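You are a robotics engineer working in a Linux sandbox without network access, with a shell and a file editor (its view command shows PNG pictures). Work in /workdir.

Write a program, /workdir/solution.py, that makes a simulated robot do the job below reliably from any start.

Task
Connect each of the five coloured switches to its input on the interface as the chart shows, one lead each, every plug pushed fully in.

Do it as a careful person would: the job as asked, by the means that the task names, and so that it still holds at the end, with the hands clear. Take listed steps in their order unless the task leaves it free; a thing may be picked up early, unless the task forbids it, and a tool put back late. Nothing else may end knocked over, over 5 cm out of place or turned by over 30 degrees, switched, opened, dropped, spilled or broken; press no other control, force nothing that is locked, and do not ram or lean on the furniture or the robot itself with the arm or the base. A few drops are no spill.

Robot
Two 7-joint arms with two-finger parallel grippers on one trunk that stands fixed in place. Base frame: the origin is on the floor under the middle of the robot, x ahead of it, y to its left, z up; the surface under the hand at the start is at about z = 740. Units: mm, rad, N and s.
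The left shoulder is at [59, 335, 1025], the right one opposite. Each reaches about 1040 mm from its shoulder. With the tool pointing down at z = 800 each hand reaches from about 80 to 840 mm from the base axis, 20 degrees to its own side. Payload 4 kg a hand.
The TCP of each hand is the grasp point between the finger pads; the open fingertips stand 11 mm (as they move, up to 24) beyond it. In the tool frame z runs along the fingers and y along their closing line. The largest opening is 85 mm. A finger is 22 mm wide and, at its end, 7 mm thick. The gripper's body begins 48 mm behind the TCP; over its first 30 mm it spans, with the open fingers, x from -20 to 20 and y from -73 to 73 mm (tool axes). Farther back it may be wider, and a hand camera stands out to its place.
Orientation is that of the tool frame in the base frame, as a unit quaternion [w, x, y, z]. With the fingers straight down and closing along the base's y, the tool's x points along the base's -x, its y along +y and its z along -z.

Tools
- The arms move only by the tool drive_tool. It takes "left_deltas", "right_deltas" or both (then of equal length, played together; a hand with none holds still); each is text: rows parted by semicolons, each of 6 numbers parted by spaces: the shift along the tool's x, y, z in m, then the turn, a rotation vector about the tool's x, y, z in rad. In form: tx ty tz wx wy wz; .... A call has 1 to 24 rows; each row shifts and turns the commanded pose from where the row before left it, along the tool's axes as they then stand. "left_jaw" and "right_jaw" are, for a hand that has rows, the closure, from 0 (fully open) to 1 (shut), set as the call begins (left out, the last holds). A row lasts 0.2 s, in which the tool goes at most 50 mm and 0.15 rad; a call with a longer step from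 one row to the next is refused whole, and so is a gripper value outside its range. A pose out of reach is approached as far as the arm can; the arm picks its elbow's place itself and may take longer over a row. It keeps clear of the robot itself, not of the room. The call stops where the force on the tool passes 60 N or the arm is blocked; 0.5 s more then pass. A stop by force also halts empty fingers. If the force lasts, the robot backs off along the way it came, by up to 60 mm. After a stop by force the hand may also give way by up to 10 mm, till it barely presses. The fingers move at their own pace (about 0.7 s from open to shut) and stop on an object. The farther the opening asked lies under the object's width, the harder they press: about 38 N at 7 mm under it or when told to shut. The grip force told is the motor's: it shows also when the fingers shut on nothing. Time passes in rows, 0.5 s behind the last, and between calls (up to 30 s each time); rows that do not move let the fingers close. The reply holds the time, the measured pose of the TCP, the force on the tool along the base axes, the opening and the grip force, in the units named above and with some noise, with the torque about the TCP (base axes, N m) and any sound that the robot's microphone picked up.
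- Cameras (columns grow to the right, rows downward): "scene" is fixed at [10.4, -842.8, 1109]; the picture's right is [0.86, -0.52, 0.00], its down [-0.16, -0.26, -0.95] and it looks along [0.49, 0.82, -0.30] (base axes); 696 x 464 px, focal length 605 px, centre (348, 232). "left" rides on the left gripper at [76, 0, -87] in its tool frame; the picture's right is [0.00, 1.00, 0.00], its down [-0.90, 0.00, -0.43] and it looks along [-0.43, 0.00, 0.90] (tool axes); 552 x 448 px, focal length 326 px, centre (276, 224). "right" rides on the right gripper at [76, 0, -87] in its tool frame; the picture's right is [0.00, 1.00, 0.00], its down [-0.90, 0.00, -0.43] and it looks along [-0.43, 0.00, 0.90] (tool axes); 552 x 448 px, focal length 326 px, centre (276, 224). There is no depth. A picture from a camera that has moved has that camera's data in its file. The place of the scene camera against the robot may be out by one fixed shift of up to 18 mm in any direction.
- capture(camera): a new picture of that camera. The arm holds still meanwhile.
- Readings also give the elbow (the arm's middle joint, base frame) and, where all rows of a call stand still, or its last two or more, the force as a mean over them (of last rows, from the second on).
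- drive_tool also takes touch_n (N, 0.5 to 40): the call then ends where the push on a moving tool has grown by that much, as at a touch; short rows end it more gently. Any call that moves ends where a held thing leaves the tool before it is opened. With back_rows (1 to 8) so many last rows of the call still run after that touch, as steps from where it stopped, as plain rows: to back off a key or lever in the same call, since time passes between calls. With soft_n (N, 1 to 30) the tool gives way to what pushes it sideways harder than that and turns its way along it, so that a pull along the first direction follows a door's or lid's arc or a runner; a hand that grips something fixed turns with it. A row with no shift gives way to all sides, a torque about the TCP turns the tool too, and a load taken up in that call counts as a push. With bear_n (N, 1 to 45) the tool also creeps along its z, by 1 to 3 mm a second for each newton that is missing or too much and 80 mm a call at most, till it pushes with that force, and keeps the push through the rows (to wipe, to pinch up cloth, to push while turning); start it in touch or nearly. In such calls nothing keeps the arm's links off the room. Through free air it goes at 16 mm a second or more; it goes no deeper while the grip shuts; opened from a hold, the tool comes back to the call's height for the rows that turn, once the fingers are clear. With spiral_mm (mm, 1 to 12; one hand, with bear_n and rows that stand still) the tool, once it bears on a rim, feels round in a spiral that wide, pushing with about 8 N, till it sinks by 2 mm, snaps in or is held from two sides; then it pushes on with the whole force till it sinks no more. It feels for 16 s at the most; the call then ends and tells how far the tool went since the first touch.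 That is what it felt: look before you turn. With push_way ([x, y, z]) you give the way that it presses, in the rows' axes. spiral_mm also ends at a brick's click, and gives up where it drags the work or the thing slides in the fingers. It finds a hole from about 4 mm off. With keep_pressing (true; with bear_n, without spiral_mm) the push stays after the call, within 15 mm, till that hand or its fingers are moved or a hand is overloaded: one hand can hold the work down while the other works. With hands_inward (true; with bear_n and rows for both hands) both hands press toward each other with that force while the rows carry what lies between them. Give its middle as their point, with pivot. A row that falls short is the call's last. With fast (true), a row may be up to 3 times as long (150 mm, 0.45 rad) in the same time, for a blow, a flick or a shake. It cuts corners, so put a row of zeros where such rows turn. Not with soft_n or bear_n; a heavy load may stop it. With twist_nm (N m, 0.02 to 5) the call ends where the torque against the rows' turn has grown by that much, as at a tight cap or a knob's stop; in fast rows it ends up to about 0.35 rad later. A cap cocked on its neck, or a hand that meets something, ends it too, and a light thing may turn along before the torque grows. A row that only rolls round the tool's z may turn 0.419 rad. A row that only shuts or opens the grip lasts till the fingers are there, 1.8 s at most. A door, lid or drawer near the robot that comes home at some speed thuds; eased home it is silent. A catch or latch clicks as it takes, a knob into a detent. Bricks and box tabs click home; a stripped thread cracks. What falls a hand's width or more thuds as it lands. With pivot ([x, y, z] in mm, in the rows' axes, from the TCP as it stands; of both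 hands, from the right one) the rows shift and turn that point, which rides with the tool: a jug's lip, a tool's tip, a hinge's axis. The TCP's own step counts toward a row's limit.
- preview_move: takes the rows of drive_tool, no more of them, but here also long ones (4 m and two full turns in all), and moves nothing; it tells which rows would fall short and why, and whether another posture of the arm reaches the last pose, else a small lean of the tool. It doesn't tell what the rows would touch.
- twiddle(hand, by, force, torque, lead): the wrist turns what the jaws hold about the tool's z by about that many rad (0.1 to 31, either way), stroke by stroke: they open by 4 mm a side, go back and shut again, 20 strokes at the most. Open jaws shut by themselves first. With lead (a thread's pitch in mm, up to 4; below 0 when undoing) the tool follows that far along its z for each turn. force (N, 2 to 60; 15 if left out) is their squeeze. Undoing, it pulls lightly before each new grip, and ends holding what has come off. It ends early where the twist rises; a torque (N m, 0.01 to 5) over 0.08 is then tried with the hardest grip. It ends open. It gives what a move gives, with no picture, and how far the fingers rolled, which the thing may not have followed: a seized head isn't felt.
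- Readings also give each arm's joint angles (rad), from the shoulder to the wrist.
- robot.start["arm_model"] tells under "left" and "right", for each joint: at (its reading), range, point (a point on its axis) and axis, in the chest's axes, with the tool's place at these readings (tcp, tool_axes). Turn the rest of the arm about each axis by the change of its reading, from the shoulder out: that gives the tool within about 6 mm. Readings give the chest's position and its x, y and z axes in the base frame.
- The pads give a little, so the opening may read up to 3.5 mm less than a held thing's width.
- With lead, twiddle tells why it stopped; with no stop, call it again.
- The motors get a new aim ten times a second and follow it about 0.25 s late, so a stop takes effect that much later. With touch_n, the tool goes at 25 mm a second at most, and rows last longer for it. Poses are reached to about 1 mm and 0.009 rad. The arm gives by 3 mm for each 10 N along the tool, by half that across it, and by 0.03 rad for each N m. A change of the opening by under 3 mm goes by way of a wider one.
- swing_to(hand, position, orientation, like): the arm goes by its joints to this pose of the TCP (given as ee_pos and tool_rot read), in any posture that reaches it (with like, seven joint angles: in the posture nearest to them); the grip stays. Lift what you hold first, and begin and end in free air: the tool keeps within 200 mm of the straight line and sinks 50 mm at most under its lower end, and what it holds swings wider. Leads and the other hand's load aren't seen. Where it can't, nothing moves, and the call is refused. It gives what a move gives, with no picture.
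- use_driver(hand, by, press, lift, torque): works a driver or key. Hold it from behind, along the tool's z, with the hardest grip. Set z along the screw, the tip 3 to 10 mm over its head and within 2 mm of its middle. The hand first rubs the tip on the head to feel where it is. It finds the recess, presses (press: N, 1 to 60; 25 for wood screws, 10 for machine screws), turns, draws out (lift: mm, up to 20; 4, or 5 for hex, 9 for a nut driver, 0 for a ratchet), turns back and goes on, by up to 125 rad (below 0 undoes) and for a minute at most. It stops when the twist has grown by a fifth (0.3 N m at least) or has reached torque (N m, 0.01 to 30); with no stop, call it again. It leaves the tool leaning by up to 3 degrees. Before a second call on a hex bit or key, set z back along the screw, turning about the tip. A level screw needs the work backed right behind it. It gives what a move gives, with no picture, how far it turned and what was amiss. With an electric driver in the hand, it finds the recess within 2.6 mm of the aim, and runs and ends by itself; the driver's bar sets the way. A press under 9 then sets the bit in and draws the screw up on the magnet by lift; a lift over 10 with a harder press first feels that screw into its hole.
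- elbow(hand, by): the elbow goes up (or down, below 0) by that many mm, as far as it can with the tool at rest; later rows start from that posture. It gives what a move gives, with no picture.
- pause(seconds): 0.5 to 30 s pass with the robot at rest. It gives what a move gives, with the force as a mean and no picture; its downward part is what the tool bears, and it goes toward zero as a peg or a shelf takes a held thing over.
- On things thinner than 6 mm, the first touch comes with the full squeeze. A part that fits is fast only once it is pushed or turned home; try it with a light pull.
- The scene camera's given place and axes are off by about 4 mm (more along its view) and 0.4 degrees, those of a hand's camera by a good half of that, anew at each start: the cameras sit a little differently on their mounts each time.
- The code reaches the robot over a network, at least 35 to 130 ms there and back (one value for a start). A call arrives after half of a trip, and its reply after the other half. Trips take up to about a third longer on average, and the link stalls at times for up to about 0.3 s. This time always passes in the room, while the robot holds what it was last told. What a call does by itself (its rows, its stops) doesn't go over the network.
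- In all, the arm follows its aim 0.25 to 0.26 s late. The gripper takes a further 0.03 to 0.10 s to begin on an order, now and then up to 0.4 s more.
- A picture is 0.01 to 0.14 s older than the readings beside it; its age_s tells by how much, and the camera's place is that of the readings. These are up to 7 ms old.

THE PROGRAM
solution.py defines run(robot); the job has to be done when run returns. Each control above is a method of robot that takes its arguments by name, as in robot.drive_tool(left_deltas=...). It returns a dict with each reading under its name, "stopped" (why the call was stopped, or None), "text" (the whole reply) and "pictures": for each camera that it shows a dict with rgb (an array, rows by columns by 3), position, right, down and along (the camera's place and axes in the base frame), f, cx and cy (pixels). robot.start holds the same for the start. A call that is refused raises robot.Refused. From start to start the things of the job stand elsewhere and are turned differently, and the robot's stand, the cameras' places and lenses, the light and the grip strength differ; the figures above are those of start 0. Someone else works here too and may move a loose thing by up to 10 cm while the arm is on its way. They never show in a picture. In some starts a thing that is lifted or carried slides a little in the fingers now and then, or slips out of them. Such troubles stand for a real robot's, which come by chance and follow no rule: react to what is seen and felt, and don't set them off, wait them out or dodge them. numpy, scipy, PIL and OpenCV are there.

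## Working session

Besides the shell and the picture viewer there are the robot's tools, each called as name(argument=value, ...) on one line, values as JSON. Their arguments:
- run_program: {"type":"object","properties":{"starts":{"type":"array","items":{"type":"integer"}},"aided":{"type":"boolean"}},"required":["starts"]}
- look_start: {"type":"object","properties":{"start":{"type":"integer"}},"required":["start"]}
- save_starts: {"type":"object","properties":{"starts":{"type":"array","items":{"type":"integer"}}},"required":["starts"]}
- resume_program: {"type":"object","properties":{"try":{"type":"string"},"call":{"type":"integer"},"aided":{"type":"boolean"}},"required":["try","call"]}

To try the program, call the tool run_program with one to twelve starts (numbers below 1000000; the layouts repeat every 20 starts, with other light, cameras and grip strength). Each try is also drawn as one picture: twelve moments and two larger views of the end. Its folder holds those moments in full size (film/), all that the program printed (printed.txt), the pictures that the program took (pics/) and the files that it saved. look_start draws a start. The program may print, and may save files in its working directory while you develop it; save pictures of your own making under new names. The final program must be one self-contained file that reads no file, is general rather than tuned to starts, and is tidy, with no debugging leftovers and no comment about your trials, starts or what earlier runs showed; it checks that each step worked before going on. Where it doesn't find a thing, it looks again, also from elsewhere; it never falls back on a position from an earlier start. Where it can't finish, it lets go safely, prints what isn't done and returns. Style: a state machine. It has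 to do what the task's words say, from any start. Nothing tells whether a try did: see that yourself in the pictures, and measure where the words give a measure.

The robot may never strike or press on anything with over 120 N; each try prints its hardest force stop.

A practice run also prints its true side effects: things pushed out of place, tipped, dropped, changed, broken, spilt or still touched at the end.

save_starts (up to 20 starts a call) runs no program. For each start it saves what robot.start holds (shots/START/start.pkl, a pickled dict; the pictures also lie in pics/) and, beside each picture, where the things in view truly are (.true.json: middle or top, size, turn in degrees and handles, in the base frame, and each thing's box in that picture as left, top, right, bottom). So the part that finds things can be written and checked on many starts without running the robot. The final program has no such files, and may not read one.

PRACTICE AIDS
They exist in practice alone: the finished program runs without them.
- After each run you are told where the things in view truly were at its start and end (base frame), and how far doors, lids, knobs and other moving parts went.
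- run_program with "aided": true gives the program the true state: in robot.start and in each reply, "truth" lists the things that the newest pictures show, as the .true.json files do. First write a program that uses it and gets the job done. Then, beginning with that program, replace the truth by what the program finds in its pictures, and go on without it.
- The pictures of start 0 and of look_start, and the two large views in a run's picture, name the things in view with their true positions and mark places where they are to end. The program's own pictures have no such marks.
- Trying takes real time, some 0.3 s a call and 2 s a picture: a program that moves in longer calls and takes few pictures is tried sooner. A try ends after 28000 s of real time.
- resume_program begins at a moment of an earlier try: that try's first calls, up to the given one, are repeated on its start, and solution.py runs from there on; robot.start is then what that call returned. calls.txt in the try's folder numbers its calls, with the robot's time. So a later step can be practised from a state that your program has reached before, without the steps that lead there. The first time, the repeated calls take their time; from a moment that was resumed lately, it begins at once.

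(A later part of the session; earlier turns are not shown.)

```bash
cd /workdir && sed -n 1,420p src/f_job.py
```

```text
# ---------------------------------------------------------------- the job

class Job:
    """The state machine. Each state is a method that returns the next one."""

    def __init__(self, robot):
        self.robot = robot
        self.readings = Readings(robot.start)
        self.hands = [Hand(robot, name, self.readings) for name in SIDE]
        self.switches = self.inputs = self.chart = None
        self.seated = set()         # of (colour, "input" or "switch")
        self.unsure = set()         # those of them that have to be felt for again
        self.proud = set()          # those of them that stand too high
        self.lowest = dict.fromkeys(ENDS, 1.5)      # how high the lowest plug of each row stands
        self.inspected = False
        self.colour = None          # that the lead in work is for
        self.doubted = None         # the end of it to be felt for or drawn out
        self.giver = self.taker = None
        self.plug = None            # the lying plug to be picked up next
        self.held = None            # the plug in the frame of the hand that holds it
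        self.spot = None            # where the lead's loose end was laid
        self.before = None          # the table there, before it was laid
        self.failed_picks = []
        self.failures = Counter()   # of each state, since a plug last went in
        self.failed = None          # the state that failed last
        self.patience = 40

    def run(self, state):
        while state and self.failures["finish"] < 5:
            try:
                state = state()
            except Exception as trouble:        # of whatever kind: a hand may still hold a plug
                print(f"{state.__name__}: {trouble}")
                self.failed = state.__name__
                self.failures[self.failed] += 1
                self.patience -= 1
                hopeless = self.patience <= 0 or max(self.failures.values()) >= 8 or self.failed == "finish"
                state = self.finish if hopeless else self.recover

    # -- places

    @property
    def tethered(self):
        """Whether the lead in work has its first plug in, and only that."""
        return (self.colour, "input") in self.seated and (self.colour, "switch") not in self.seated

    @property
    def end(self):
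        """The end of the lead in work that goes in next."""
        return "switch" if self.tethered else "input"

    def socket(self, colour, end):
        return self.switches[colour] if end == "switch" else self.inputs[self.chart[colour]]

    def place(self, ahead, aside, height):
        """A place given from the interface's middle socket."""
        return np.array([*self.inputs[3][:2] + (ahead, aside), height])

    def aside(self, point):
        return point[1] - self.inputs[3][1]

    def room(self, points):
        """How far these places are from the interface and the switch bank."""
        return np.minimum(distance_from(self.inputs, INTERFACE_SIZE, points),
                          distance_from(self.switches, BANK_SIZE, points))

    def meeting(self):
        """Where the plug changes hands."""
        place = self.place(-35, self.giver.side * 110, CARRY_HEIGHT)
        return place + max(NEAREST_MEETING - place[0], 0) * AHEAD

    def next_plug(self):
        """The state to go on with when both hands are empty."""
        if self.readings.popped:
            self.unsure, self.readings.popped = set(self.seated), False
        complete = len(self.seated) == len(COLOURS) * len(ENDS)
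        halves = {(colour, end) for colour, end in self.seated
                  if not all((colour, other) in self.seated for other in ENDS)}
        unsure = {end for end in self.unsure & self.seated if complete or end[0] == self.colour}
        if self.proud:
            return self.turn_to(min(self.proud), self.unplug)
        if unsure:
            return self.turn_to(min(unsure), self.feel)
        if self.tethered and self.spot is not None and self.failures["pick"] < 4:
            return self.find_other_end
        if halves:
            return self.turn_to(min(halves), self.unplug)
        if not complete:
            return self.choose_lead
        return self.finish if self.inspected else self.inspect

    def turn_to(self, end, state):
        """Make that standing plug the one that a state works on."""
        if end[0] != self.colour:
            self.spot = None
        self.colour, self.doubted = end
        return state

    def set_giver(self, hand):
        self.giver, self.taker = self.hands if hand is self.hands[0] else self.hands[::-1]

    @staticmethod
    def rise(hand, height=CLEAR_HEIGHT, step=40):
        if hand.aim[0][2] < height - 15:
            hand.move([*hand.aim[0][:2], height], step=step)

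    def stand_by(self, hand, aside=330):
        """Take an empty hand out of the other's way."""
        self.rise(hand, CARRY_HEIGHT - 20)
        hand.park(self.place(20, hand.side * aside, 1020))

    def lift_lead(self, hand):
        """Lift a lead by one plug until it hangs free, well to the side of the work."""
        above = np.array([*hand.aim[0][:2], HANG_HEIGHT])
        hand.move(*hand.outward(*hand.tipped(above, tool(tilt_and_yaw(hand.aim[1])[1]))), step=35)
        hand.move(*hand.outward(self.place(-15, hand.side * 440, HANG_HEIGHT), tool(0)), step=35, smooth=True)
        hand.check_hold()

    # -- states: getting to know the desk

    def survey(self):
        """Find the two rows of sockets, looking with both hands from several sides."""
        attempt = self.failures["survey"]
        left, right = self.hands
        left.park([450, 420, 1060])
        right.straighten()
        for ahead, aside in ((480, 0), (480, -180), (480, 150), (620, 0), (360, 0)):
            view = right.look(np.array([ahead, aside, BANK_TOP]), 420 - 20 * attempt, 180, 18)
            bank = even_row(find_rings(view), (60, 120), 9)
            if bank is not None:
                break
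        else:
            raise Trouble("the switch bank was not found")
        middle, views = bank[2] - [47, 0, 0], [view]
        for hand in (right, left):
            for aside, distance, yaw, lean in (
                    (-60, 270, 180, 22), (0, 290, -hand.side * 90, -15), (70, 260, 0, -10)):
                target = middle + [0, hand.side * aside, 0]
                views.append(hand.look(target, distance + 12 * attempt, yaw, lean - 3 * attempt))
            hand.park([450, middle[1] + hand.side * 400, 1040])
        self.switches, self.inputs = survey_sockets(views)
        return self.read_plan

    def read_plan(self):
        """Read the chart that stands behind the switches."""
        hand, lean = self.hands[0], 50 - 3 * self.failures["read_plan"]
        for aside, distance in ((110, 400), (0, 450), (220, 400), (-120, 450), (110, 330)):
            self.chart = read_chart(hand.look(self.place(350, aside, 850), distance, 180, lean))
            if self.chart:
                print("chart:", self.chart)
                return self.choose_lead
        raise Trouble("the chart could not be read")

    # -- states: from the table into the socket

    def pick_cost(self, hand, plug, table):
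        """How awkward a lying plug is to pick up."""
        pose = hand.pick_pose(plug)
        room = self.room(plug.face + np.outer([10, 0, -10], plug.axis)).min()
        if pose is None or room < 24:
            return np.inf
        slant = np.degrees(np.arccos(min(-pose[1][2, 2], 1)))
        failed = sum(np.linalg.norm(plug.face - place) < 15 for place in self.failed_picks)
        return (1500 * table.clutter(plug) + 6 * slant + 3 * max(50 - room, 0) + 250 * failed
                + 0.5 * abs(self.aside(plug.face)))

    def colour_rank(self, colour):
        """Switches in reach first, then inputs on the lead's own side, and of those the innermost."""
        beside = self.giver.side * self.aside(self.socket(colour, "input"))
        over_switch = np.array([*self.socket(colour, "switch")[:2], CARRY_HEIGHT])
        return self.taker.slack(over_switch, tool(0)) < -15, beside < -10, abs(beside)

    def choose_lead(self):
        """Find a free lead, the nearest and clearest first, and the colour that it is for."""
        colours = [c for c in COLOURS if (c, "input") not in self.seated]
        attempt = self.failures["choose_lead"]
        places = [(20, 270), (20, 500)] + [(-60, 60), (200, 400), (0, 650)] * (attempt > 0)
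        for hand in self.hands if self.giver is None else (self.giver, self.taker):
            self.set_giver(hand)
            if self.taker.side * self.aside(self.taker.aim[0]) < 300:
                self.stand_by(self.taker)
            for ahead, aside in places:
                target = self.place(ahead, hand.side * (aside - 15 * attempt), TABLE_TOP)
                table = TableMap(hand.look(target, 400, -hand.side * 90))
                plugs = [(self.pick_cost(hand, plug, table), plug) for plug in table.plugs()]
                cost, self.plug = min(plugs, key=lambda p: p[0], default=(np.inf, None))
                if cost < MOST_AWKWARD:
                    self.colour = min(colours, key=self.colour_rank)
                    return self.clear_socket
        raise Trouble("no free lead was found")

    def clear_socket(self):
        """Move cables off the next socket, so that the plug does not come to sit on one."""
        hand, socket = self.giver, self.socket(self.colour, self.end)
        for length in (50, 66, 82):
            cable = cable_across(hand.look(socket, 240, -hand.side * 90), socket)
            if cable is None:
                break
            self.wipe(hand, self.best_stroke(socket, *cable, length))
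        return self.pick

    def best_stroke(self, socket, normal, offset, length):
        """The stroke over a socket, clear of plugs and switches, that leaves a cable farthest off."""
        strokes = np.arange(-14, length + 1, 4)[:, None] * direction(np.arange(0, 360, 15))[:, None]
        places = socket + strokes
        blocked = places[..., 0] > min(ring[0] for ring in self.switches.values()) + 30
        if socket[2] < self.inputs[3][2]:
            blocked |= distance_from(self.inputs, INTERFACE_SIZE, places) < 13
        for end in self.seated:
            blocked |= np.linalg.norm((places - self.socket(*end))[..., :2], axis=-1) < 22
        left_at = np.abs(offset + LASTING_SHIFT * strokes @ normal)
        left_at[(blocked.cumsum(1) > 0) | (np.arange(strokes.shape[1]) < 6)] = -1
        way, steps = np.unravel_index(left_at.argmax(), left_at.shape)
        return places[way, [0, steps]]

    def wipe(self, hand, stroke):
        """Push a cable aside with shut fingers, just over the surface."""
        start, end = stroke + FINGER_REACH * UP
        hand.move(start + 100 * UP, tool(-hand.side * 90), gap=0)
        hand.move(start + 32 * UP, step=25)
        hand.move(start - 3 * UP, step=4, touch_n=3)
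        if hand.aim[0][2] < start[2] + 5:
            hand.shift(1.2 * UP, step=3)
            hand.shift(end - start, step=5, touch_n=6)
        self.rise(hand, CARRY_HEIGHT)

    def pick(self):
        """Pick a lying plug up by the front of its barrel."""
        hand, middle = self.giver, middle_of(self.plug)
        self.failed_picks.append(self.plug.face)
        first = hand.look(middle, 260, heading(-self.plug.axis), roll=18, gap=PICK_GAP)
        near = [p for p in TableMap(first).plugs() if np.linalg.norm(middle_of(p) - middle) < 15]
        if not near or hand.pick_pose(near[0]) is None:
            raise Trouble("the plug is no longer where it was")
        pos, rot = hand.pick_pose(near[0])
        hand.move(pos + 75 * UP, rot, step=40, rest=1)
        plug, contrast = fit_lying_plug(near[0], [first, hand.picture()])
        if min(contrast) < LEAST_CONTRAST or hand.pick_pose(plug) is None:
            raise Trouble("the plug is no longer where it was")
        pos, rot = hand.pick_pose(plug)
        hand.move(pos + 9 * UP, rot, step=25)
        hand.settle()
        if hand.move(pos - 3 * UP, step=3, touch_n=3):
            hand.shift(0.8 * UP, step=3)
        hand.grip(0)
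        hand.check_hold()
        self.held = to_tool(plug, [*hand.pose[0][:2], pos[2]], rot)
        hand.move(*hand.outward(np.array([*pos[:2], CARRY_HEIGHT]), rot), step=35)
        hand.straighten()
        hand.check_hold()
        self.failed_picks.pop()
        return self.hand_over if self.tethered else self.lay_out

    def clear_spot(self, hand, table):
        """A place for the loose end, and the way from there toward the socket."""
        socket = self.socket(self.colour, "input")
        spots = np.array([self.place(ahead, hand.side * aside, TABLE_TOP + BARREL_RADIUS)
                          for ahead in range(-70, 61, 10) for aside in range(200, 341, 10)])
        ways = unit((socket - [20, 0, 0] - spots) * [1, 1, 0])
        trails = spots[:, None] + ways[:, None] * np.arange(0, 61, 15)[:, None]
        free = np.minimum(table.clearance(trails), self.room(trails)).min(1)

        def merit(k):
            stretch = np.linalg.norm((spots[k] - socket)[:2])
            cramped = max(hand.crowding(spots[k] + HANG_LENGTH * UP, tool(0)) - 60, 0)
            return min(free[k], 45) - 0.2 * (cramped + abs(stretch - TETHER))

        best = max(range(len(spots)), key=merit)
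        return spots[best], ways[best]

    def lay_out(self):
        """Lift the whole lead and lay its loose end down where it can be found again."""
        hand = self.giver
        self.lift_lead(hand)
        self.before = TableMap(hand.picture())
        self.spot, way = self.clear_spot(hand, self.before)
        start, rot = (self.spot - (OVERHANG + RUN_UP) * way) * [1, 1, 0], tool(heading(way))
        hand.move(*hand.tipped(start + HANG_HEIGHT * UP, rot), step=30, smooth=True)
        # A shallow first stretch makes the plug trail; a steep one may push it ahead, pin first.
        touching = start + (TABLE_TOP + HANG_LENGTH - 10) * UP
        end = start + np.linalg.norm((self.meeting() - start)[:2]) * way + (CARRY_HEIGHT + 30) * UP
        hand.follow([touching, touching + 110 * way - 35 * UP, end], hand.tipped(end, rot)[1], step=28)
        hand.straighten()
        hand.check_hold()
        return self.hand_over

    def hand_over(self):
        """The other hand takes the plug from behind, along its axis."""
        giver, taker = self.giver, self.taker
        rot = tool(-giver.side * 90, -45)
        giver.move(self.meeting() - rot @ self.held.face, rot, step=35, rest=1)
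        giver.check_hold()
        pos, rot = giver.pose
        plug = to_base(self.held, pos, rot)
        rear = self.held.face - 0.75 * BARREL_LENGTH * self.held.axis
        play = TAKE_PLAY + 2 * self.failures["hand_over"]
        pos, rot = pos + rot @ [FINGER_HALF_WIDTH + play + FINGER_REACH, 0, rear[2]], -rot[:, ::-1]
        taker.move(pos - 70 * rot[:, 2], rot, gap=TAKE_GAP)
        taker.move(pos, step=20)
        taker.settle()
        giver.check_hold()
        taker.grip(0)
        taker.check_hold()
        self.held = to_tool(plug, *taker.pose)
        giver.grip(TAKE_GAP)
        giver.shift(-50 * giver.aim[1][:, 2], step=25)
        taker.check_hold()
        return self.measure

    def measure(self):
        """See with the free hand's camera how the plug sits in the fingers."""
        giver, taker = self.giver, self.taker
        rot = tool(giver.side * 90, -45) @ turn(UP, 90 * giver.side * (1 if self.end == "switch" else -1))
        taker.move(self.meeting() - rot @ self.held.face, rot, step=35)
        taker.check_hold()
        guess, views = to_base(self.held, *taker.pose), []
        for lean, roll in ((-45, 16), (-22, 10), (-55, 22), (-35, 0)):
            views.append(giver.look(self.meeting(), 150, -giver.side * 90, lean, -giver.side * roll, step=40))
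            plug, contrast = fit_plug(guess, views, taker.pose[1][:, 0], (5, 6, 0), (15, 0), length=9)
            if np.sum(contrast) > 0.64 and max(contrast) > LEAST_CONTRAST:
                self.held = to_tool(plug, *taker.pose)
                self.stand_by(giver, max(330, 260 + giver.side * self.aside(self.socket(self.colour, self.end))))
                return self.insert
        raise Trouble("the held plug was not made out")

    def insert(self):
        """Push the plug into its socket, feeling for the hole, until it snaps home."""
        hand, socket = self.taker, self.socket(self.colour, self.end)
        rot = tool(PUSH_YAW[self.end], np.degrees(np.arctan2(self.held.axis[0], self.held.axis[2])))
        home = socket - rot @ self.held.face
        hand.move([*home[:2], CARRY_HEIGHT], rot, step=35)
        hand.move(home + (PIN_LENGTH + 4) * UP, step=25)
        hand.settle()
        hand.check_hold()
        reply = hand.drive([hand.aim] * 2, bear_n=PUSH_FORCE, spiral_mm=4 + min(self.failures["insert"], 3),
                           push_way=list(self.held.axis))
        if not heard(reply, "snap") or hand.pose[0][2] - home[2] > 4:
            raise Trouble("the plug did not go home")
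        return self.seat

    def seat(self):
        """Let go of the plug, and feel whether it is fully in."""
        hand, end = self.taker, self.end
        place = self.socket(self.colour, end).copy()
        place[1] = to_base(self.held, *hand.pose).face[1]
        self.seated.add((self.colour, end))
        self.unsure.add((self.colour, end))
        self.inspected = False
        hand.grip(RELEASE_GAP)
        # Going out sideways slips the cable from the fingers' joints, where it could be caught.
        out = hand.aim[0] + SIDESTEP * direction(PUSH_YAW[end])
        hand.follow([out + 4 * UP, [*out[:2], place[2] + BARREL_BACK + FINGER_REACH + 6]], hand.aim[1])
        return self.press(hand, end, place)

    def press(self, hand, end, place):
        """Press on the back of a standing plug's barrel, and go on by how high it stands."""
        back, rot = place + (BARREL_BACK + FINGER_REACH) * UP, tool(PUSH_YAW[end])
        hand.move(back + 6 * UP, rot, step=10)
        hand.settle()
        hand.grip(PRESS_GAP)
        hand.drive([hand.aim] * 8, bear_n=SEAT_FORCE)
        forced_apart = hand.gap - PRESS_GAP         # by the rounded edge of the barrel
        height = hand.pose[0][2] - back[2] + 0.7 * forced_apart
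        self.unsure.discard((self.colour, end))
        hand.grip(RELEASE_GAP)
        hand.follow([back + 3 * UP, back + SIDESTEP * rot[:, 0] + 12 * UP], rot)
        self.rise(hand, step=35)
        self.stand_by(hand)
        if forced_apart < 2:
            if height < -5:
                self.seated.discard((self.colour, end))
                raise Trouble(f"the {self.colour} lead's {end} plug did not stay in")
            self.lowest[end] = min(height, self.lowest[end])
        if height > self.lowest[end] + 1.3:
            self.proud.add((self.colour, end))
            raise Trouble(f"the {self.colour} lead's {end} plug stands too high")
        self.failures.clear()
        return self.next_plug()

    def find_other_end(self):
        """Find the loose plug of the lead whose first plug is seated: the one that is new there."""
        hand, socket = self.giver, self.socket(self.colour, "input")
        way = unit((socket - self.spot) * [1, 1, 0])

        def misfit(plug):
            offset = (plug.face - self.spot) * [1, 1, 0]
            offset -= way * np.clip(offset @ way, 0, 80)
            return np.linalg.norm(offset) + abs(wrap(heading(-plug.axis) - heading(way)))

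        for target in (self.spot + 30 * way, self.place(-70, hand.side * 100, TABLE_TOP),
                       self.place(0, hand.side * 340, TABLE_TOP)):
            table = TableMap(hand.look(target, 340, -hand.side * 90))
            new = sorted((p for p in table.plugs() if self.before.was_without(p) and self.room(p.face) > 0
                          and np.linalg.norm(p.face - socket) < HANG_LENGTH), key=misfit)
            is_plain = len(new) == 1 or (new and misfit(new[0]) < min(misfit(new[1]) - 40, 80))
            if is_plain and self.pick_cost(hand, new[0], table) < MOST_AWKWARD:
                self.plug = new[0]
                return self.clear_socket
        self.spot = None
        raise Trouble(f"the loose end of the {self.colour} lead cannot be picked up")

    def inspect(self):
        """See that every plug still stands on its socket."""
        hand = self.hands[0]
        self.stand_by(self.hands[1], 400)
        views = [hand.look(self.place(40, aside, INTERFACE_TOP), 260, 180, 38) for aside in (-70, 70)]
        self.unsure |= {end for end in self.seated for view in views if shows_gap(view, self.socket(*end))}
        self.inspected = True
        return self.next_plug()

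    # -- states: when something has gone wrong

    def recover(self):
        """Part the hands, and go on from what they still hold."""
        if self.chart is None:
            return self.survey if self.inputs is None else self.read_plan
        holder = next((hand for hand in (self.giver, self.taker) if hand.holds_plug), None)
        for hand in (self.taker, self.giver):
```

```bash
cd /workdir && sed -n 420,530p src/f_job.py; cat src/c_view.py
```

```text
        for hand in (self.taker, self.giver):
            if self.failed == "recover" and hand.aim[0][2] > CARRY_HEIGHT - 40:
                hand.straighten()
            if hand is not holder:
                hand.grip(PICK_GAP)
                if hand.aim[0][2] < CLEAR_HEIGHT and abs(self.aside(hand.aim[0])) < 280:
                    hand.shift(-60 * hand.aim[1][:, 2], step=25)
                self.stand_by(hand)
        if holder is None:
            return self.next_plug()
        self.rise(holder, CARRY_HEIGHT, step=20)
        holder.straighten()
        if self.failed in ("unplug", "draw_out"):
            return self.draw_out
        if self.failures[self.failed] % 3:
            if self.failed == "insert":
                return self.measure
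            if self.failed == "hand_over" and holder is self.giver:
                return self.hand_over
        return self.put_down

    def come_over(self, height):
        """Bring the nearer hand down round the doubted plug, its fingertips to that height."""
        socket, rot = self.socket(self.colour, self.doubted), tool(PUSH_YAW[self.doubted])
        hand, other = sorted(self.hands, key=lambda hand: -hand.side * self.aside(socket))
        self.stand_by(other, 400)
        pos = socket + (height + FINGER_REACH) * UP
        hand.move([*pos[:2], CLEAR_HEIGHT], rot, gap=RELEASE_GAP)
        hand.move(socket + (BARREL_LENGTH + RELIEF_LENGTH + FINGER_REACH + 5) * UP, step=25)
        hand.settle()
        if hand.move(pos, step=5, touch_n=8):
            raise Trouble("something is in the fingers' way")
        return hand

    def feel(self):
        """Feel for a plug that may have come out."""
        return self.press(self.come_over(BARREL_BACK + 6), self.doubted, self.socket(self.colour, self.doubted))

    def unplug(self):
        """Take hold of a plug that stands too high, or whose lead has to be started again."""
        hand = self.come_over(PICK_LENGTH)
        self.held = Plug(np.array([0, 0, FINGER_REACH + PICK_LENGTH]), UP)
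        hand.grip(0)
        if hand.gap > BARREL_RADIUS:
            hand.check_hold()
        else:                       # it has come out already
            hand.grip(RELEASE_GAP)
            self.rise(hand)
            self.stand_by(hand)
        return self.draw_out

    def draw_out(self):
        """Pull that plug out of its socket."""
        popped = self.readings.popped
        for hand in self.hands:
            if hand.holds_plug:
                self.rise(hand, INTERFACE_TOP + 75, step=8)
                hand.check_hold()
        self.readings.popped = popped
        self.seated.discard((self.colour, self.doubted))
        self.proud.discard((self.colour, self.doubted))
        return self.put_down

    def carry_off(self, hand, attempt):
        """Bring a held plug down to just over the table, beside the work."""
        if not self.tethered:
            spot = self.place(-20, hand.side * 230, TABLE_TOP)
            if attempt == 0:
                self.lift_lead(hand)
        elif self.spot is None or attempt > 0:
            spot = self.place(-20, np.copysign(200, self.aside(self.socket(self.colour, "input"))), TABLE_TOP)
        else:
            spot = self.spot
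        self.rise(hand, CARRY_HEIGHT, step=25)
        side = np.sign(self.aside(spot))
        rot = tool(side * 90, -45) if self.held.axis[2] > 0.7 else tool(-side * 90)
        pos = spot - rot @ self.held.face
        hand.move(*hand.tipped(pos + 155 * UP, rot), step=30)
        hand.move(*hand.tipped(pos + 30 * UP, rot), step=25)

    def put_down(self):
        """Set down what a hand holds and let go: where it is, if it cannot be carried off."""
        attempt = self.failures["put_down"] + self.failures["finish"]
        for hand in self.hands:
            if hand.holds_plug:
                if attempt < 2:
                    self.carry_off(hand, attempt)
                if attempt < 4:
                    hand.move([*hand.aim[0][:2], TABLE_TOP], step=4, touch_n=3)
                hand.grip(TAKE_GAP)
                self.rise(hand)
                self.stand_by(hand)
        return self.next_plug()

    def finish(self):
        """Leave the hands empty and clear of the work."""
        if self.inputs is not None:
            self.put_down()
            for hand in self.hands:
                self.stand_by(hand, 400)
        return None

    def report(self):
        undone = [f"the {colour} lead's {end} plug is not fully in" for colour in COLOURS for end in ENDS
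                  if (colour, end) not in self.seated - self.proud]
        print("not done: " + "; ".join(undone) if undone else "all five switches are connected")


# ---------------------------------------------------------------- pictures

class View:
    """A picture of a hand camera, with the camera's pose corrected by its mount error."""

    FINGERS_FROM_ROW = 250

    def __init__(self, picture, hand):
        self.hand = hand
        self.rgb = np.asarray(picture["rgb"], np.float32)
        self.grey = self.rgb.mean(2)
        self.focal, self.centre = picture["f"], np.array([picture["cx"], picture["cy"]]) - 0.5
        self.told_eye = np.array(picture["position"], float)
        axes = np.column_stack([picture[k] for k in ("right", "down", "along")])
        self.told_axes = Rotation.from_matrix(axes).as_matrix()

    def camera(self, error=None):
        error = self.hand.mount_error if error is None else error
        return (self.told_eye + self.told_axes @ error[:3],
                self.told_axes @ Rotation.from_rotvec(np.radians(error[3:])).as_matrix())

    @property
    def eye(self):
        return self.camera()[0]

    def project(self, points, error=None):
        eye, axes = self.camera(error)
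        local = (points - eye) @ axes
        return self.centre + self.focal * local[..., :2] / np.maximum(local[..., 2:], 1e-3)

    def ray(self, pixel):
        return unit(self.camera()[1] @ [*(np.asarray(pixel) - self.centre), self.focal])

    def shows(self, points, margin=3):
        u, v = np.moveaxis(self.project(points), -1, 0)
        return ((u > margin) & (u < self.grey.shape[1] - margin)
                & (v > margin) & (v < self.FINGERS_FROM_ROW))

    def sample(self, points, image=None):
        """Grey values (or those of another image of this view) where these points appear."""
        image = self.grey if image is None else image
        pixels = self.project(points).astype(np.float32).reshape(-1, 2)
        count = len(pixels)
        pixels = np.pad(pixels, ((0, -count % 1024), (0, 0))).reshape(-1, 1024, 2)
        values = cv2.remap(image, pixels, None, cv2.INTER_LINEAR, borderMode=cv2.BORDER_REPLICATE)
        return values.reshape(-1, *image.shape[2:])[:count].reshape(points.shape[:-1] + image.shape[2:])

    def level_grid(self, z, step=1.0):
        """A grid of points at height z that covers the free part of the picture."""
        right, low = self.grey.shape[1], self.FINGERS_FROM_ROW
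        rays = np.array([self.ray(p) for p in ((0, 0), (right, 0), (0, low), (right, low))])
        corners = self.eye + rays * ((z - self.eye[2]) / np.minimum(rays[:, 2], -0.5))[:, None]
        xs, ys = (np.arange(corners[:, k].min(), corners[:, k].max(), step) for k in (0, 1))
        return np.stack([*np.meshgrid(xs, ys, indexing="ij"), np.full((len(xs), len(ys)), z)], -1)


def disc(radius, inner=-1.0):
    """A filter kernel that averages over a disc or a ring."""
    span = np.arange(-int(radius), int(radius) + 1)
    reach = np.hypot(*np.meshgrid(span, span))
    mask = ((reach <= radius) & (reach > inner)).astype(np.float32)
    return mask / mask.sum()


def spread(radius, inner=-1.0):
    return (disc(radius, inner) > 0).astype(np.uint8)


def peaks(score, least, radius):
    """Grid indices of the local maxima above a level, the highest first."""
    found = np.argwhere((score >= cv2.dilate(score, spread(radius))) & (score > least))
    return [tuple(index) for index in found[np.argsort(-score[tuple(found.T)])]]


def colour_name(rgb):
    """The name of a colour, given relative to white."""
    hue, saturation, _ = cv2.cvtColor(np.float32([[rgb]]), cv2.COLOR_RGB2HSV)[0, 0]
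    if saturation < 0.25:
        return "white"
    return min(HUES, key=lambda name: abs(wrap(hue - HUES[name])))


def white_of(view):
    """The colour of white things in this view."""
    pixels = view.rgb[:view.FINGERS_FROM_ROW].reshape(-1, 3)
    least = pixels.min(1)
    return np.median(pixels[least >= np.percentile(least, 85)], 0)


def even_row(points, spacing, tolerance):
    """The five evenly spaced places in a line that most of the points agree with."""
    best, best_score = None, 0.0
    for a, b in itertools.combinations(points, 2):
        if spacing[0] < np.linalg.norm(b - a) / 4 < spacing[1]:
            row = np.linspace(a, b, 5)
            misses = np.linalg.norm(row[:, None] - np.array(points), axis=2).min(1)
            score = np.maximum(1 - (misses / tolerance) ** 2, 0).sum()
            if (misses < tolerance).sum() >= 4 and score > best_score:
                best, best_score = row, score
    return best
```

```bash
cd /workdir && cat src/d_sockets.py src/e_plugs.py; cat tmp/t13.py tmp/s3.py tmp/ed.py tmp/vv.py; ls runs; nproc
```

```text
# ---------------------------------------------------------------- sockets and chart

def find_rings(view):
    """Middles of the coloured rings round the switches' sockets."""
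    grid = view.level_grid(BANK_TOP)
    value = view.rgb.max(2)
    flat = np.log(view.sample(grid, value) + 8)
    around = cv2.filter2D(flat, -1, disc(RING_RADIUS + 8, RING_RADIUS + 3))
    score = cv2.filter2D(flat, -1, disc(RING_RADIUS - 2, 4)) - around
    score[~view.shows(grid, 18) | (around > np.log(0.6 * white_of(view).max()))] = 0
    spokes = direction(np.arange(0, 360, 7.5))
    radii = np.arange(RING_RADIUS - 5, RING_RADIUS + 5, 0.25)
    found = []
    for index in peaks(score, 0.25, 12)[:12]:
        points = grid[index] + spokes[:, None] * radii[:, None]
        profile = view.sample(points, value)
        drop = profile[:, :-6] - profile[:, 6:]
        weight = np.maximum(drop - 0.5 * drop.max(1, keepdims=True), 1e-6)
        rim = spokes[:, :2] * ((weight * radii[3:-3]).sum(1) / weight.sum(1))[:, None]
        fit = least_squares(lambda c: np.linalg.norm(rim - c[:2], axis=1) - c[2],
                            [0, 0, RING_RADIUS], loss="cauchy", f_scale=0.3)
        if (np.mean(np.abs(fit.fun) < 0.7) > 0.65 and abs(fit.x[2] - RING_RADIUS) < 2
                and view.shows(points).mean() > 0.9):
            found.append(grid[index] + [*fit.x[:2], 0])
    return found


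def ring_colour(view, ring):
    points = ring + 0.6 * RING_RADIUS * direction(np.arange(0, 360, 15))
    return colour_name(np.median(view.sample(points, view.rgb), 0) / white_of(view))


def find_dots(view):
    """Middles of small dark holes in a clean, bright surface at the interface's height."""
    grid = view.level_grid(INTERFACE_TOP, 0.5)
    flat = view.sample(grid)
    around = cv2.erode(flat, spread(13, 9))
    score = 1 - cv2.filter2D(flat, -1, disc(3)) / (around + 1)
    score[~view.shows(grid, 10) | (around < 0.5 * white_of(view).mean())] = 0
    found = []
    for i, j in peaks(score, 0.12, 8)[:20]:
        patch = np.s_[max(i - 8, 0):i + 9, max(j - 8, 0):j + 9]
        weight = np.maximum(around[i, j] - flat[patch], 0)[..., None]
        found.append((grid[patch] * weight).sum((0, 1)) / weight.sum())
    return found


def survey_sockets(views):
    """Both rows of sockets, found together with the mount errors of the hand cameras.

    Returns the switches' sockets by colour and the interface's by number.
    """
    rings = [(view, p) for view in views for p in find_rings(view)]
    bank = even_row([p for _, p in rings], (60, 120), 9)
    if bank is None:
        raise Trouble("the switches' sockets were not found")
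    dots = [(view, p) for view in views for p in find_dots(view)
            if np.linalg.norm(bank - p, axis=1).min() > 30]
    inputs = even_row([p for _, p in dots], (28, 55), 8)
    if inputs is None:
        raise Trouble("the interface's sockets were not found")
    rough = np.vstack([bank, inputs])
    seen = [(view, np.linalg.norm(rough - p, axis=1).argmin(), view.project(p))
            for view, p in rings + dots if np.linalg.norm(rough - p, axis=1).min() < 14]
    hands = list({view.hand.name: view.hand for view in views}.values())

    def rows(x):
        return np.vstack([np.linspace(r[[0, 1, 4]], r[[2, 3, 4]], 5) for r in x[:10].reshape(2, 5)])

    def misfit(x):
        places, errors = rows(x), x[10:].reshape(-1, 6)
        return np.concatenate([(view.project(places[k], errors[hands.index(view.hand)]) - pixel) / 0.3
                               for view, k, pixel in seen] + [(errors / MOUNT_SPREAD).ravel()])

    x = np.concatenate([(*row[0, :2], *row[4]) for row in (bank, inputs)] + [np.zeros(6 * len(hands))])
    x = least_squares(misfit, x, loss="soft_l1").x
    fit = least_squares(misfit, x, loss="cauchy", f_scale=2.0)
    if np.median(np.abs(fit.fun)) > 2:
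        raise Trouble("the views of the sockets do not agree")
    for hand, error in zip(hands, fit.x[10:].reshape(-1, 6)):
        hand.mount_error = error
    bank, inputs = rows(fit.x).reshape(2, 5, 3)

    votes = [[ring_colour(view, bank[k]) for view, at, _ in seen if at == k] or [None] for k in range(5)]
    colours = [max(names, key=names.count) for names in votes]
    if set(colours) != set(COLOURS):
        raise Trouble("the switches' colours were not made out")

    # The inputs count from the left, read with the label's dark title strip at the top.
    strip = np.linspace(inputs[0], inputs[4], 40)
    top = 20 * unit(np.cross(UP, inputs[4] - inputs[0]))
    if sum(np.median(v.sample(strip + top)) - np.median(v.sample(strip - top))
           for v in views if v.shows(strip + top).all() and v.shows(strip - top).all()) > 0:
        inputs = inputs[::-1]
    return dict(zip(colours, bank)), dict(enumerate(inputs, 1))


def distance_from(sockets, size, points):
    """How far these places are from the box that has this row of sockets."""
    before, behind, half = size
    row = np.array(sorted(sockets.values(), key=lambda socket: socket[1]))
    left = unit(row[4] - row[0])
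    ahead, aside = (points - row[2]) @ np.cross(left, UP), (points - row[2]) @ left
    return np.hypot(ahead - np.clip(ahead, -before, behind), aside - np.clip(aside, -half, half))


def find_discs(view, hue):
    """Middles and areas of the round patches of one hue."""
    hsv = cv2.cvtColor(view.rgb / white_of(view), cv2.COLOR_RGB2HSV)
    mask = (np.abs(wrap(hsv[..., 0] - hue)) < 24) & (hsv[..., 1] > 0.4) & (hsv[..., 2] > 0.2)
    mask = cv2.morphologyEx(mask.astype(np.uint8), cv2.MORPH_OPEN, spread(3))
    _, _, stats, middles = cv2.connectedComponentsWithStats(mask)
    return [(*middle, area) for (_, _, wide, high, area), middle in zip(stats[1:], middles[1:])
            if 120 < area < 3000 and area > 0.6 * wide * high and 0.5 < wide / high < 2]


def outline_strength(view, middle, area):
    """How clearly a thin, dark, round line of about that area runs near that pixel."""
    paper = cv2.morphologyEx(view.grey, cv2.MORPH_CLOSE, spread(3))
    ink = cv2.dilate(1 - view.grey / (paper + 1), spread(1))
    shifts, sizes = np.arange(-6, 7), np.sqrt(area / np.pi) * np.arange(0.85, 1.35, 0.08)
    rings = np.array(list(itertools.product(shifts, shifts, sizes, sizes)))[:, None]
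    pixels = middle + rings[..., :2] + rings[..., 2:] * direction(np.arange(0, 360, 15))[:, :2]
    along = cv2.remap(ink, pixels.astype(np.float32), None, cv2.INTER_LINEAR)
    return np.percentile(along, 15, axis=1).max()


def read_chart(view):
    """The input for each colour. The chart has a row with a disc for each, input 1 at the top."""
    for four in itertools.product(*(find_discs(view, hue) for hue in HUES.values())):
        names, discs = zip(*sorted(zip(HUES, four), key=lambda d: -view.ray(d[1][:2])[2]))
        discs, choices = np.array(discs), []
        if discs[:, 2].max() > 2.5 * discs[:, 2].min():
            continue
        for white in range(5):
            rows = np.delete(np.arange(5), white)
            column = np.vander(np.arange(5), 3) @ np.polyfit(rows, discs, 2)
            steps = np.diff(column[:, :2], axis=0)
            size = np.linalg.norm(steps.mean(0))
            if (np.abs(steps - steps.mean(0)).max() < 0.25 * size
                    and np.abs(column[rows, :2] - discs[:, :2]).max() < 0.1 * size):
                choices.append((outline_strength(view, column[white, :2], discs[:, 2].mean()), white))
        if choices and max(choices)[0] > 0.12:
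            white = max(choices)[1]
            return {name: k for k, name in enumerate((*names[:white], "white", *names[white:]), 1)}
    return None


# ---------------------------------------------------------------- plugs

def outline_contrast(view, faces, axes, blur, length):
    """How much darker the picture is just inside than just outside a plug's outline.

    One row for each plug, one column for each stretch of the outline. With less than the
    barrel's whole `length` in sight, its sides, its face and the pin count.
    """
    sight = unit(view.eye - faces)
    across = unit(np.cross(axes, sight))
    facing = np.sign((sight * axes).sum(1, keepdims=True))
    frames = np.stack([axes, across, facing * np.cross(axes, across)], 1)
    steps, stretches = np.linspace(0, 1, 8), []
    for hand in (1, -1):
        stretches.append([((-1 - t * (length - 2), hand * BARREL_RADIUS, 0), (0, hand, 0)) for t in steps])

    def rim(along, angles, outward):
        return [((along, BARREL_RADIUS * np.sin(a), outward * BARREL_RADIUS * np.cos(a)), (outward, 0, 0))
                for a in np.radians([*angles, *np.negative(angles)])]

    stretches.append(rim(0, (25, 34, 43, 54), 1))
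    if length == BARREL_LENGTH:
        stretches.append(rim(-length, (46, 50, 54, 58), -1))
        stretches.append([((-length - RELIEF_LENGTH * t, hand * np.interp(t, (0, 1), RELIEF_RADII), 0),
                           (0, hand, 0)) for t in (0.3, 0.5, 0.7, 0.9) for hand in (1, -1)])
    else:
        stretches.append([((PIN_LENGTH * t, hand * PIN_RADIUS, 0), (0, hand, 0))
                          for t in (0.35, 0.5, 0.65, 0.8) for hand in (1, -1)])
    places, normals = np.moveaxis(np.array(stretches), 2, 0)
    inside, outside = (view.sample(faces[:, None] + (places + step * normals).reshape(-1, 3) @ frames)
                       for step in (-blur, blur))
    contrast = (outside - inside) / (np.maximum(outside, inside) + 20)
    contrast = contrast.reshape(len(faces), -1, 8)
    if length != BARREL_LENGTH:         # the shiny pin may be brighter or darker than its ground
        contrast[:, 3] = 2.5 * np.minimum(np.abs(contrast[:, 3]), 0.25)
    return contrast.mean(2)


def fit_plug(guess, views, across, shifts, tilts, length=BARREL_LENGTH):
    """The plug near a guess whose outline best fits the views, and how distinct it is in each.

    It may shift along its axis, along `across` and square to both, and tilt the last two ways.
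    """
    across = unit(across - guess.axis * (across @ guess.axis))
    frame = np.array([guess.axis, across, np.cross(guess.axis, across)])
    spans = np.array([*shifts, *np.radians(tilts)])
    finest = max(np.linalg.norm(view.eye - guess.face) / view.focal for view in views) * 1.2

    def plugs(x):
        axes = unit(guess.axis + x[:, 3:] @ frame[1:])
        return guess.face + x[:, :3] @ frame + (axes - guess.axis) * length / 2, axes

    best, chance = np.zeros((1, 5)), np.random.default_rng(0)
    for scale in 0.65 ** np.arange(9):
        trials = best + scale * spans * chance.uniform(-1, 1, (400, 5))
        blur = max(finest, 2.5 * scale)
        scores = sum(outline_contrast(view, *plugs(trials), blur, length).sum(1) for view in views)
        scores -= 0.01 * ((trials / (spans + 1e-9)) ** 2).sum(1)
        best = trials[np.argsort(-scores)[:5]].mean(0, keepdims=True)
    faces, axes = plugs(best)
    contrast = [outline_contrast(view, faces, axes, max(1.5, 1.4 * finest), length)[0] for view in views]
    return Plug(faces[0], axes[0]), [(c.mean() + c[:3].min()) / 2 for c in contrast]


def fit_lying_plug(guess, views):
    """As fit_plug, for a plug on the table, whose cable may hold its back end up."""
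    starts = [Plug(guess.face, direction(heading(guess.axis), -droop)) for droop in range(0, 31, 6)]
    return max((fit_plug(start, views, UP, (4, 2.5, 4), (1.5, 6)) for start in starts),
               key=lambda fit: sum(fit[1]) + 0.2 * fit[0].axis[2])


def plug_pattern(yaw, step):
    """A plug and the start of its cable as seen from above, and the window in which that counts."""
    span = np.arange(-27, 28) * step
    x, y = np.meshgrid(span, span, indexing="ij")
    ahead = np.cos(np.radians(yaw)) * x + np.sin(np.radians(yaw)) * y - BARREL_LENGTH / 2
    aside = np.abs(np.cos(np.radians(yaw)) * y - np.sin(np.radians(yaw)) * x)
    behind = [0, 0.01, BARREL_LENGTH, BARREL_LENGTH + 0.01, BARREL_LENGTH + RELIEF_LENGTH, 40]
    radius = np.interp(-ahead, behind, [-1, BARREL_RADIUS, BARREL_RADIUS, *RELIEF_RADII, 1.4])
    shape = cv2.GaussianBlur(np.clip((radius - aside) / step + 0.5, 0, 1), (0, 0), 0.6)
    is_pin = (ahead > 0) & (ahead < PIN_LENGTH + 2) & (aside < 3)
    window = ((ahead > -50) & (ahead < 24) & (aside < np.where(abs(ahead + 13) < 18, 11, 6)) & ~is_pin)
    shape = (shape - shape[window].mean()) / shape[window].std()
    return np.float32(shape * window / window.sum()), np.float32(window / window.sum())


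class TableMap:
    """What one view shows of the table top, as if seen from straight above."""

    STEP = 1.5

    def __init__(self, view):
        self.view = view
        self.grid = view.level_grid(TABLE_TOP + BARREL_RADIUS, self.STEP)
        flat = view.sample(self.grid)
        ground = cv2.morphologyEx(flat, cv2.MORPH_CLOSE, spread(8))
        self.brightness = np.where(view.shows(self.grid), ground / white_of(view).mean(), 0)
        self.dark = np.float32(np.where(self.brightness > 0.2, 1 - flat / (ground + 1), 0))

    def at(self, layer, points, beyond=0.0):
        cells = (points[..., :2] - self.grid[0, 0, :2]) / self.STEP
        return map_coordinates(np.float32(layer), np.moveaxis(cells, -1, 0), order=1, cval=beyond)

    def plugs(self):
        """The plugs that lie in full view."""
        yaws, likeness = np.arange(0, 360, 7.5), []
        for yaw in yaws:
            shape, window = plug_pattern(yaw, self.STEP)
            match, mean, square = (cv2.filter2D(layer, -1, kernel) for layer, kernel in (
                (self.dark, shape), (self.dark, window), (self.dark ** 2, window)))
            likeness.append(match / np.sqrt(np.maximum(square - mean ** 2, 0) + 0.005))
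        found = []
        for index in peaks(np.max(likeness, 0), 0.65, 6):
            axis = direction(yaws[np.argmax([layer[index] for layer in likeness])])
            guess = Plug(self.grid[index] + axis * BARREL_LENGTH / 2, axis)
            around = self.at(self.brightness, self.grid[index] + 16 * direction(yaws))
            if around.mean() > 0.35 and self.view.shows(guess.face + np.outer([10, -45], axis), 6).all():
                plug, contrast = fit_plug(guess, [self.view], UP, (3, 0, 2), (0, 8))
                if contrast[0] > LEAST_CONTRAST:
                    found.append(plug)
        return found

    def clearance(self, points):
        """How far these places are from anything but bare table."""
        bare = np.uint8((self.brightness > 0.45) & (self.dark < 0.17))
        return self.STEP * self.at(cv2.distanceTransform(bare, cv2.DIST_L2, 5), points)

    def clutter(self, plug):
        """How much lies where the fingers would close on a plug."""
        ahead, aside = np.meshgrid(np.arange(-12, 15, 2), [-19, -16, -13, -10, 10, 13, 16, 19])
        points = plug.face + ahead[..., None] * plug.axis + aside[..., None] * np.cross(UP, plug.axis)
        return np.mean(self.at(self.dark, points) > 0.3)

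    def was_without(self, plug):
        """Whether this view shows the place of a plug, and no barrel there."""
        points = middle_of(plug) + np.array(list(itertools.product((-9, -4, 0, 4, 9), (-3, 0, 3)))) @ [
            plug.axis, np.cross(UP, plug.axis)]
        return self.at(self.brightness, points).min() > 0.3 and self.at(self.dark, points).mean() < 0.25


def cable_across(view, socket):
    """A cable that passes over a socket or close by, as its normal and its offset that way."""
    offsets = np.arange(4.5, 9.1, 0.5)[:, None, None] * direction(np.arange(0, 360, 6))
    rgb = view.sample(socket + offsets, view.rgb) / white_of(view)
    value, chroma = rgb.max(-1), np.ptp(rgb, axis=-1)
    shade = chroma if np.median(chroma / value) > 0.25 else value
    cable = offsets[shade < 0.62 * np.percentile(shade, 75)][:, :2]
    if len(cable) < 15:
        return None
    normal = np.linalg.eigh(np.cov(cable.T))[1][:, 0]
    return np.array([*normal, 0]), cable.mean(0) @ normal


def shows_gap(view, socket):
    """Whether the surface shows where the near edge of a seated plug's barrel should hide it."""
    toward, white = heading(view.eye - socket), white_of(view)
    under = view.sample(socket + 3.2 * direction(toward + np.arange(-40, 41, 20)), view.rgb) / white
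    around = view.sample(socket + 9.5 * direction(toward + np.arange(-100, 101, 10)), view.rgb) / white
    surface = around[np.argsort(around.max(1) + np.ptp(around, axis=1))[-5]]
    distinct = surface.max() > 0.6 or np.ptp(surface) > 0.15
    return distinct and np.linalg.norm(np.median(under, 0) - surface) < 0.22 * np.linalg.norm(surface)


def middle_of(plug):
    return plug.face - plug.axis * BARREL_LENGTH / 2


def to_base(plug, pos, rot):
    return Plug(pos + rot @ plug.face, rot @ plug.axis)


def to_tool(plug, pos, rot):
    """A held plug in the tool's frame; the fingers centre it between them."""
    flat = np.array([1.0, 0.0, 1.0])
    return Plug(flat * ((plug.face - pos) @ rot), unit(flat * (plug.axis @ rot)))
import sys,re; sys.path.insert(0,'/workdir/tmp')
from ld import *
from lib import *
def sg(view,socket):
    toward, white = heading(view.eye - socket), white_of(view)
    under = view.sample(socket + 3.2 * direction(toward + np.arange(-40, 41, 20)), view.rgb) / white
    around = view.sample(socket + 9.5 * direction(toward + np.arange(-100, 101, 10)), view.rgb) / white
    surface = around[np.argsort(around.max(1) + np.ptp(around, axis=1))[-5]]
    distinct = surface.max() > 0.6 or np.ptp(surface) > 0.15
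    return ('' if distinct else '?')+'%.2f'%(np.linalg.norm(np.median(under, 0) - surface) / np.linalg.norm(surface))
for f in sorted(glob.glob('/workdir/runs/*/log.txt')):
  r=f.split('/')[3]; L=open(f).read()
  for m in re.finditer(r'== inspect @(\d+)(.*?)(?===|\Z)',L,re.S):
    caps=[int(x) for x in re.findall(r'\[(\d+)\] capture',m[2])]
    job=snap(r,int(m[1]))
    for n in caps:
        v=view(r,n,job); print(r,n,' '.join(f"{c[0]}{e[0]}:{sg(v,job.socket(c,e)) if v.shows(job.socket(c,e),20) else '-'}" for e in ENDS for c in COLOURS))
print('empty sockets')
for r in ('012','015_start22','015_start37','024_start57','026_start64'):
    job=snap(r,int(re.search(r'== pick @(\d+)',open(rundir(r)+'/log.txt').read())[1]))
    for n in (5,12):
        try: v=view(r,n,job)
        except Exception: continue
        print(r,n,' '.join(f"{c[0]}{e[0]}:{sg(v,job.socket(c,e)) if v.shows(job.socket(c,e),20) else '-'}" for e in ENDS for c in COLOURS))
# s3.py run : compact one line per plug
import sys,re,glob
for d in sorted(glob.glob(f'/workdir/runs/{sys.argv[1]}*')):
    print('##',d[14:],end='')
    for l in open(d+'/log.txt'):
        w=l.split()
        if l.startswith('=='):
            if w[1] in('choose_lead','find_other_end','recover','inspect','feel','unplug','put_down'): print(('\n' if w[1] in('choose_lead','find_other_end','inspect') else ' ')+w[1][:6].upper()+w[2],end='')
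            elif w[1]=='pick': print(f' {w[5]}/{w[6][:2]}{w[2]}',end='')
            elif w[1] in('hand_over','insert'): print(f' {w[1][:4]}{w[2]}',end='')
        elif '!!' in l: print(' !!'+l.strip()[11:70],end='')
        elif w and w[0]=='fit': m=re.search(r'moved \[(.*?)\] turned (\S+) c \[(.*)\]',l); print(f" t{float(m[2]):.0f}c{min(map(float,m[3].split(','))):.2f}".replace('c0','c'),end='')
        elif w and w[0]=='cable' and w[1]!='None': print(' CABLE%.1f'%float(re.search(r'float64\((.*?)\)',l)[1]),end='')
        elif w and w[0]=='push': m=re.search(r'\[(.*?)\] (\w+) .*?(-?[\d.]+)\]\'',l); print(' push[%s]%s%s'%(' '.join(m[1].split()),'' if m[2]=='True' else 'NOSNAP',m[3]) if m else ' push?'+l.strip()[16:],end='')
        elif w and w[0]=='press': m=re.search(r'(-?[\d.]+) *\] g (\S+)',l); print(f' H{m[1]}g{m[2]}',end='')
        elif re.search('heard: (pop|thud)|left the|force on the tool passed|blocked',l): print(' <%s %s>'%(w[0],re.search('heard: [a-z, ]*|left the|force on the tool passed[^(]*|blocked',l)[0]),end='')
    print()
def sub(p,*pairs):
    s=open(p).read()
    for a,b in pairs:
        assert s.count(a)==1,(p,a,s.count(a))
        s=s.replace(a,b)
    open(p,'w').write(s)
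def between(p,a,b,new):
    s=open(p).read(); assert s.count(a)==1,(a,s.count(a)); i=s.index(a); j=s.index(b,i+1) if b else len(s)
    open(p,'w').write(s[:i]+new+s[j:])
# vv.py run cols scale n...   montage of captured views
import sys,pickle,glob,numpy as np,cv2
from PIL import Image
run,cols,sc=sys.argv[1],int(sys.argv[2]),float(sys.argv[3])
ims=[]
for n in sys.argv[4:]:
    r=run
    if ':' in n: r,n=n.split(':')
    f=glob.glob(f'/workdir/runs/{r}*/v{int(n):04d}.pkl')[0]; cam,p,t=pickle.load(open(f,'rb')); im=np.array(p['rgb'],np.uint8)
    im=cv2.resize(im[60:360,60:430],(552,448),interpolation=cv2.INTER_CUBIC) if cam=='scene' else im
    im=np.ascontiguousarray((255*(im/255.)**0.75).astype(np.uint8)); cv2.putText(im,f'{r} {n}',(5,440),0,.6,(255,255,0),2)
    ims.append(cv2.resize(im,None,fx=sc,fy=sc,interpolation=cv2.INTER_AREA if sc<1 else cv2.INTER_CUBIC))
ims+=[ims[0]*0]*(-len(ims)%cols)
Image.fromarray(np.vstack([np.hstack(ims[i:i+cols]) for i in range(0,len(ims),cols)])).save('/workdir/tmp/v.png')
002_start0
003_start0
004_start0
005_start0
006_start0
007_start1
007_start17
008_start13
008_start19
008_start2
008_start24
008_start38
008_start5
008_start8
008_start9
009_start0
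010_start0
011_start0
012_start21
013_start39
014_start39
015_start22
015_start37
016_start37
017_start22
018_start22
019_start22
020_start22
021_start22
022_start22
023_start22
024_start44
024_start57
025_start44
026_start49
026_start64
027_start13
027_start19
027_start4
027_start8
027_start9
2
```

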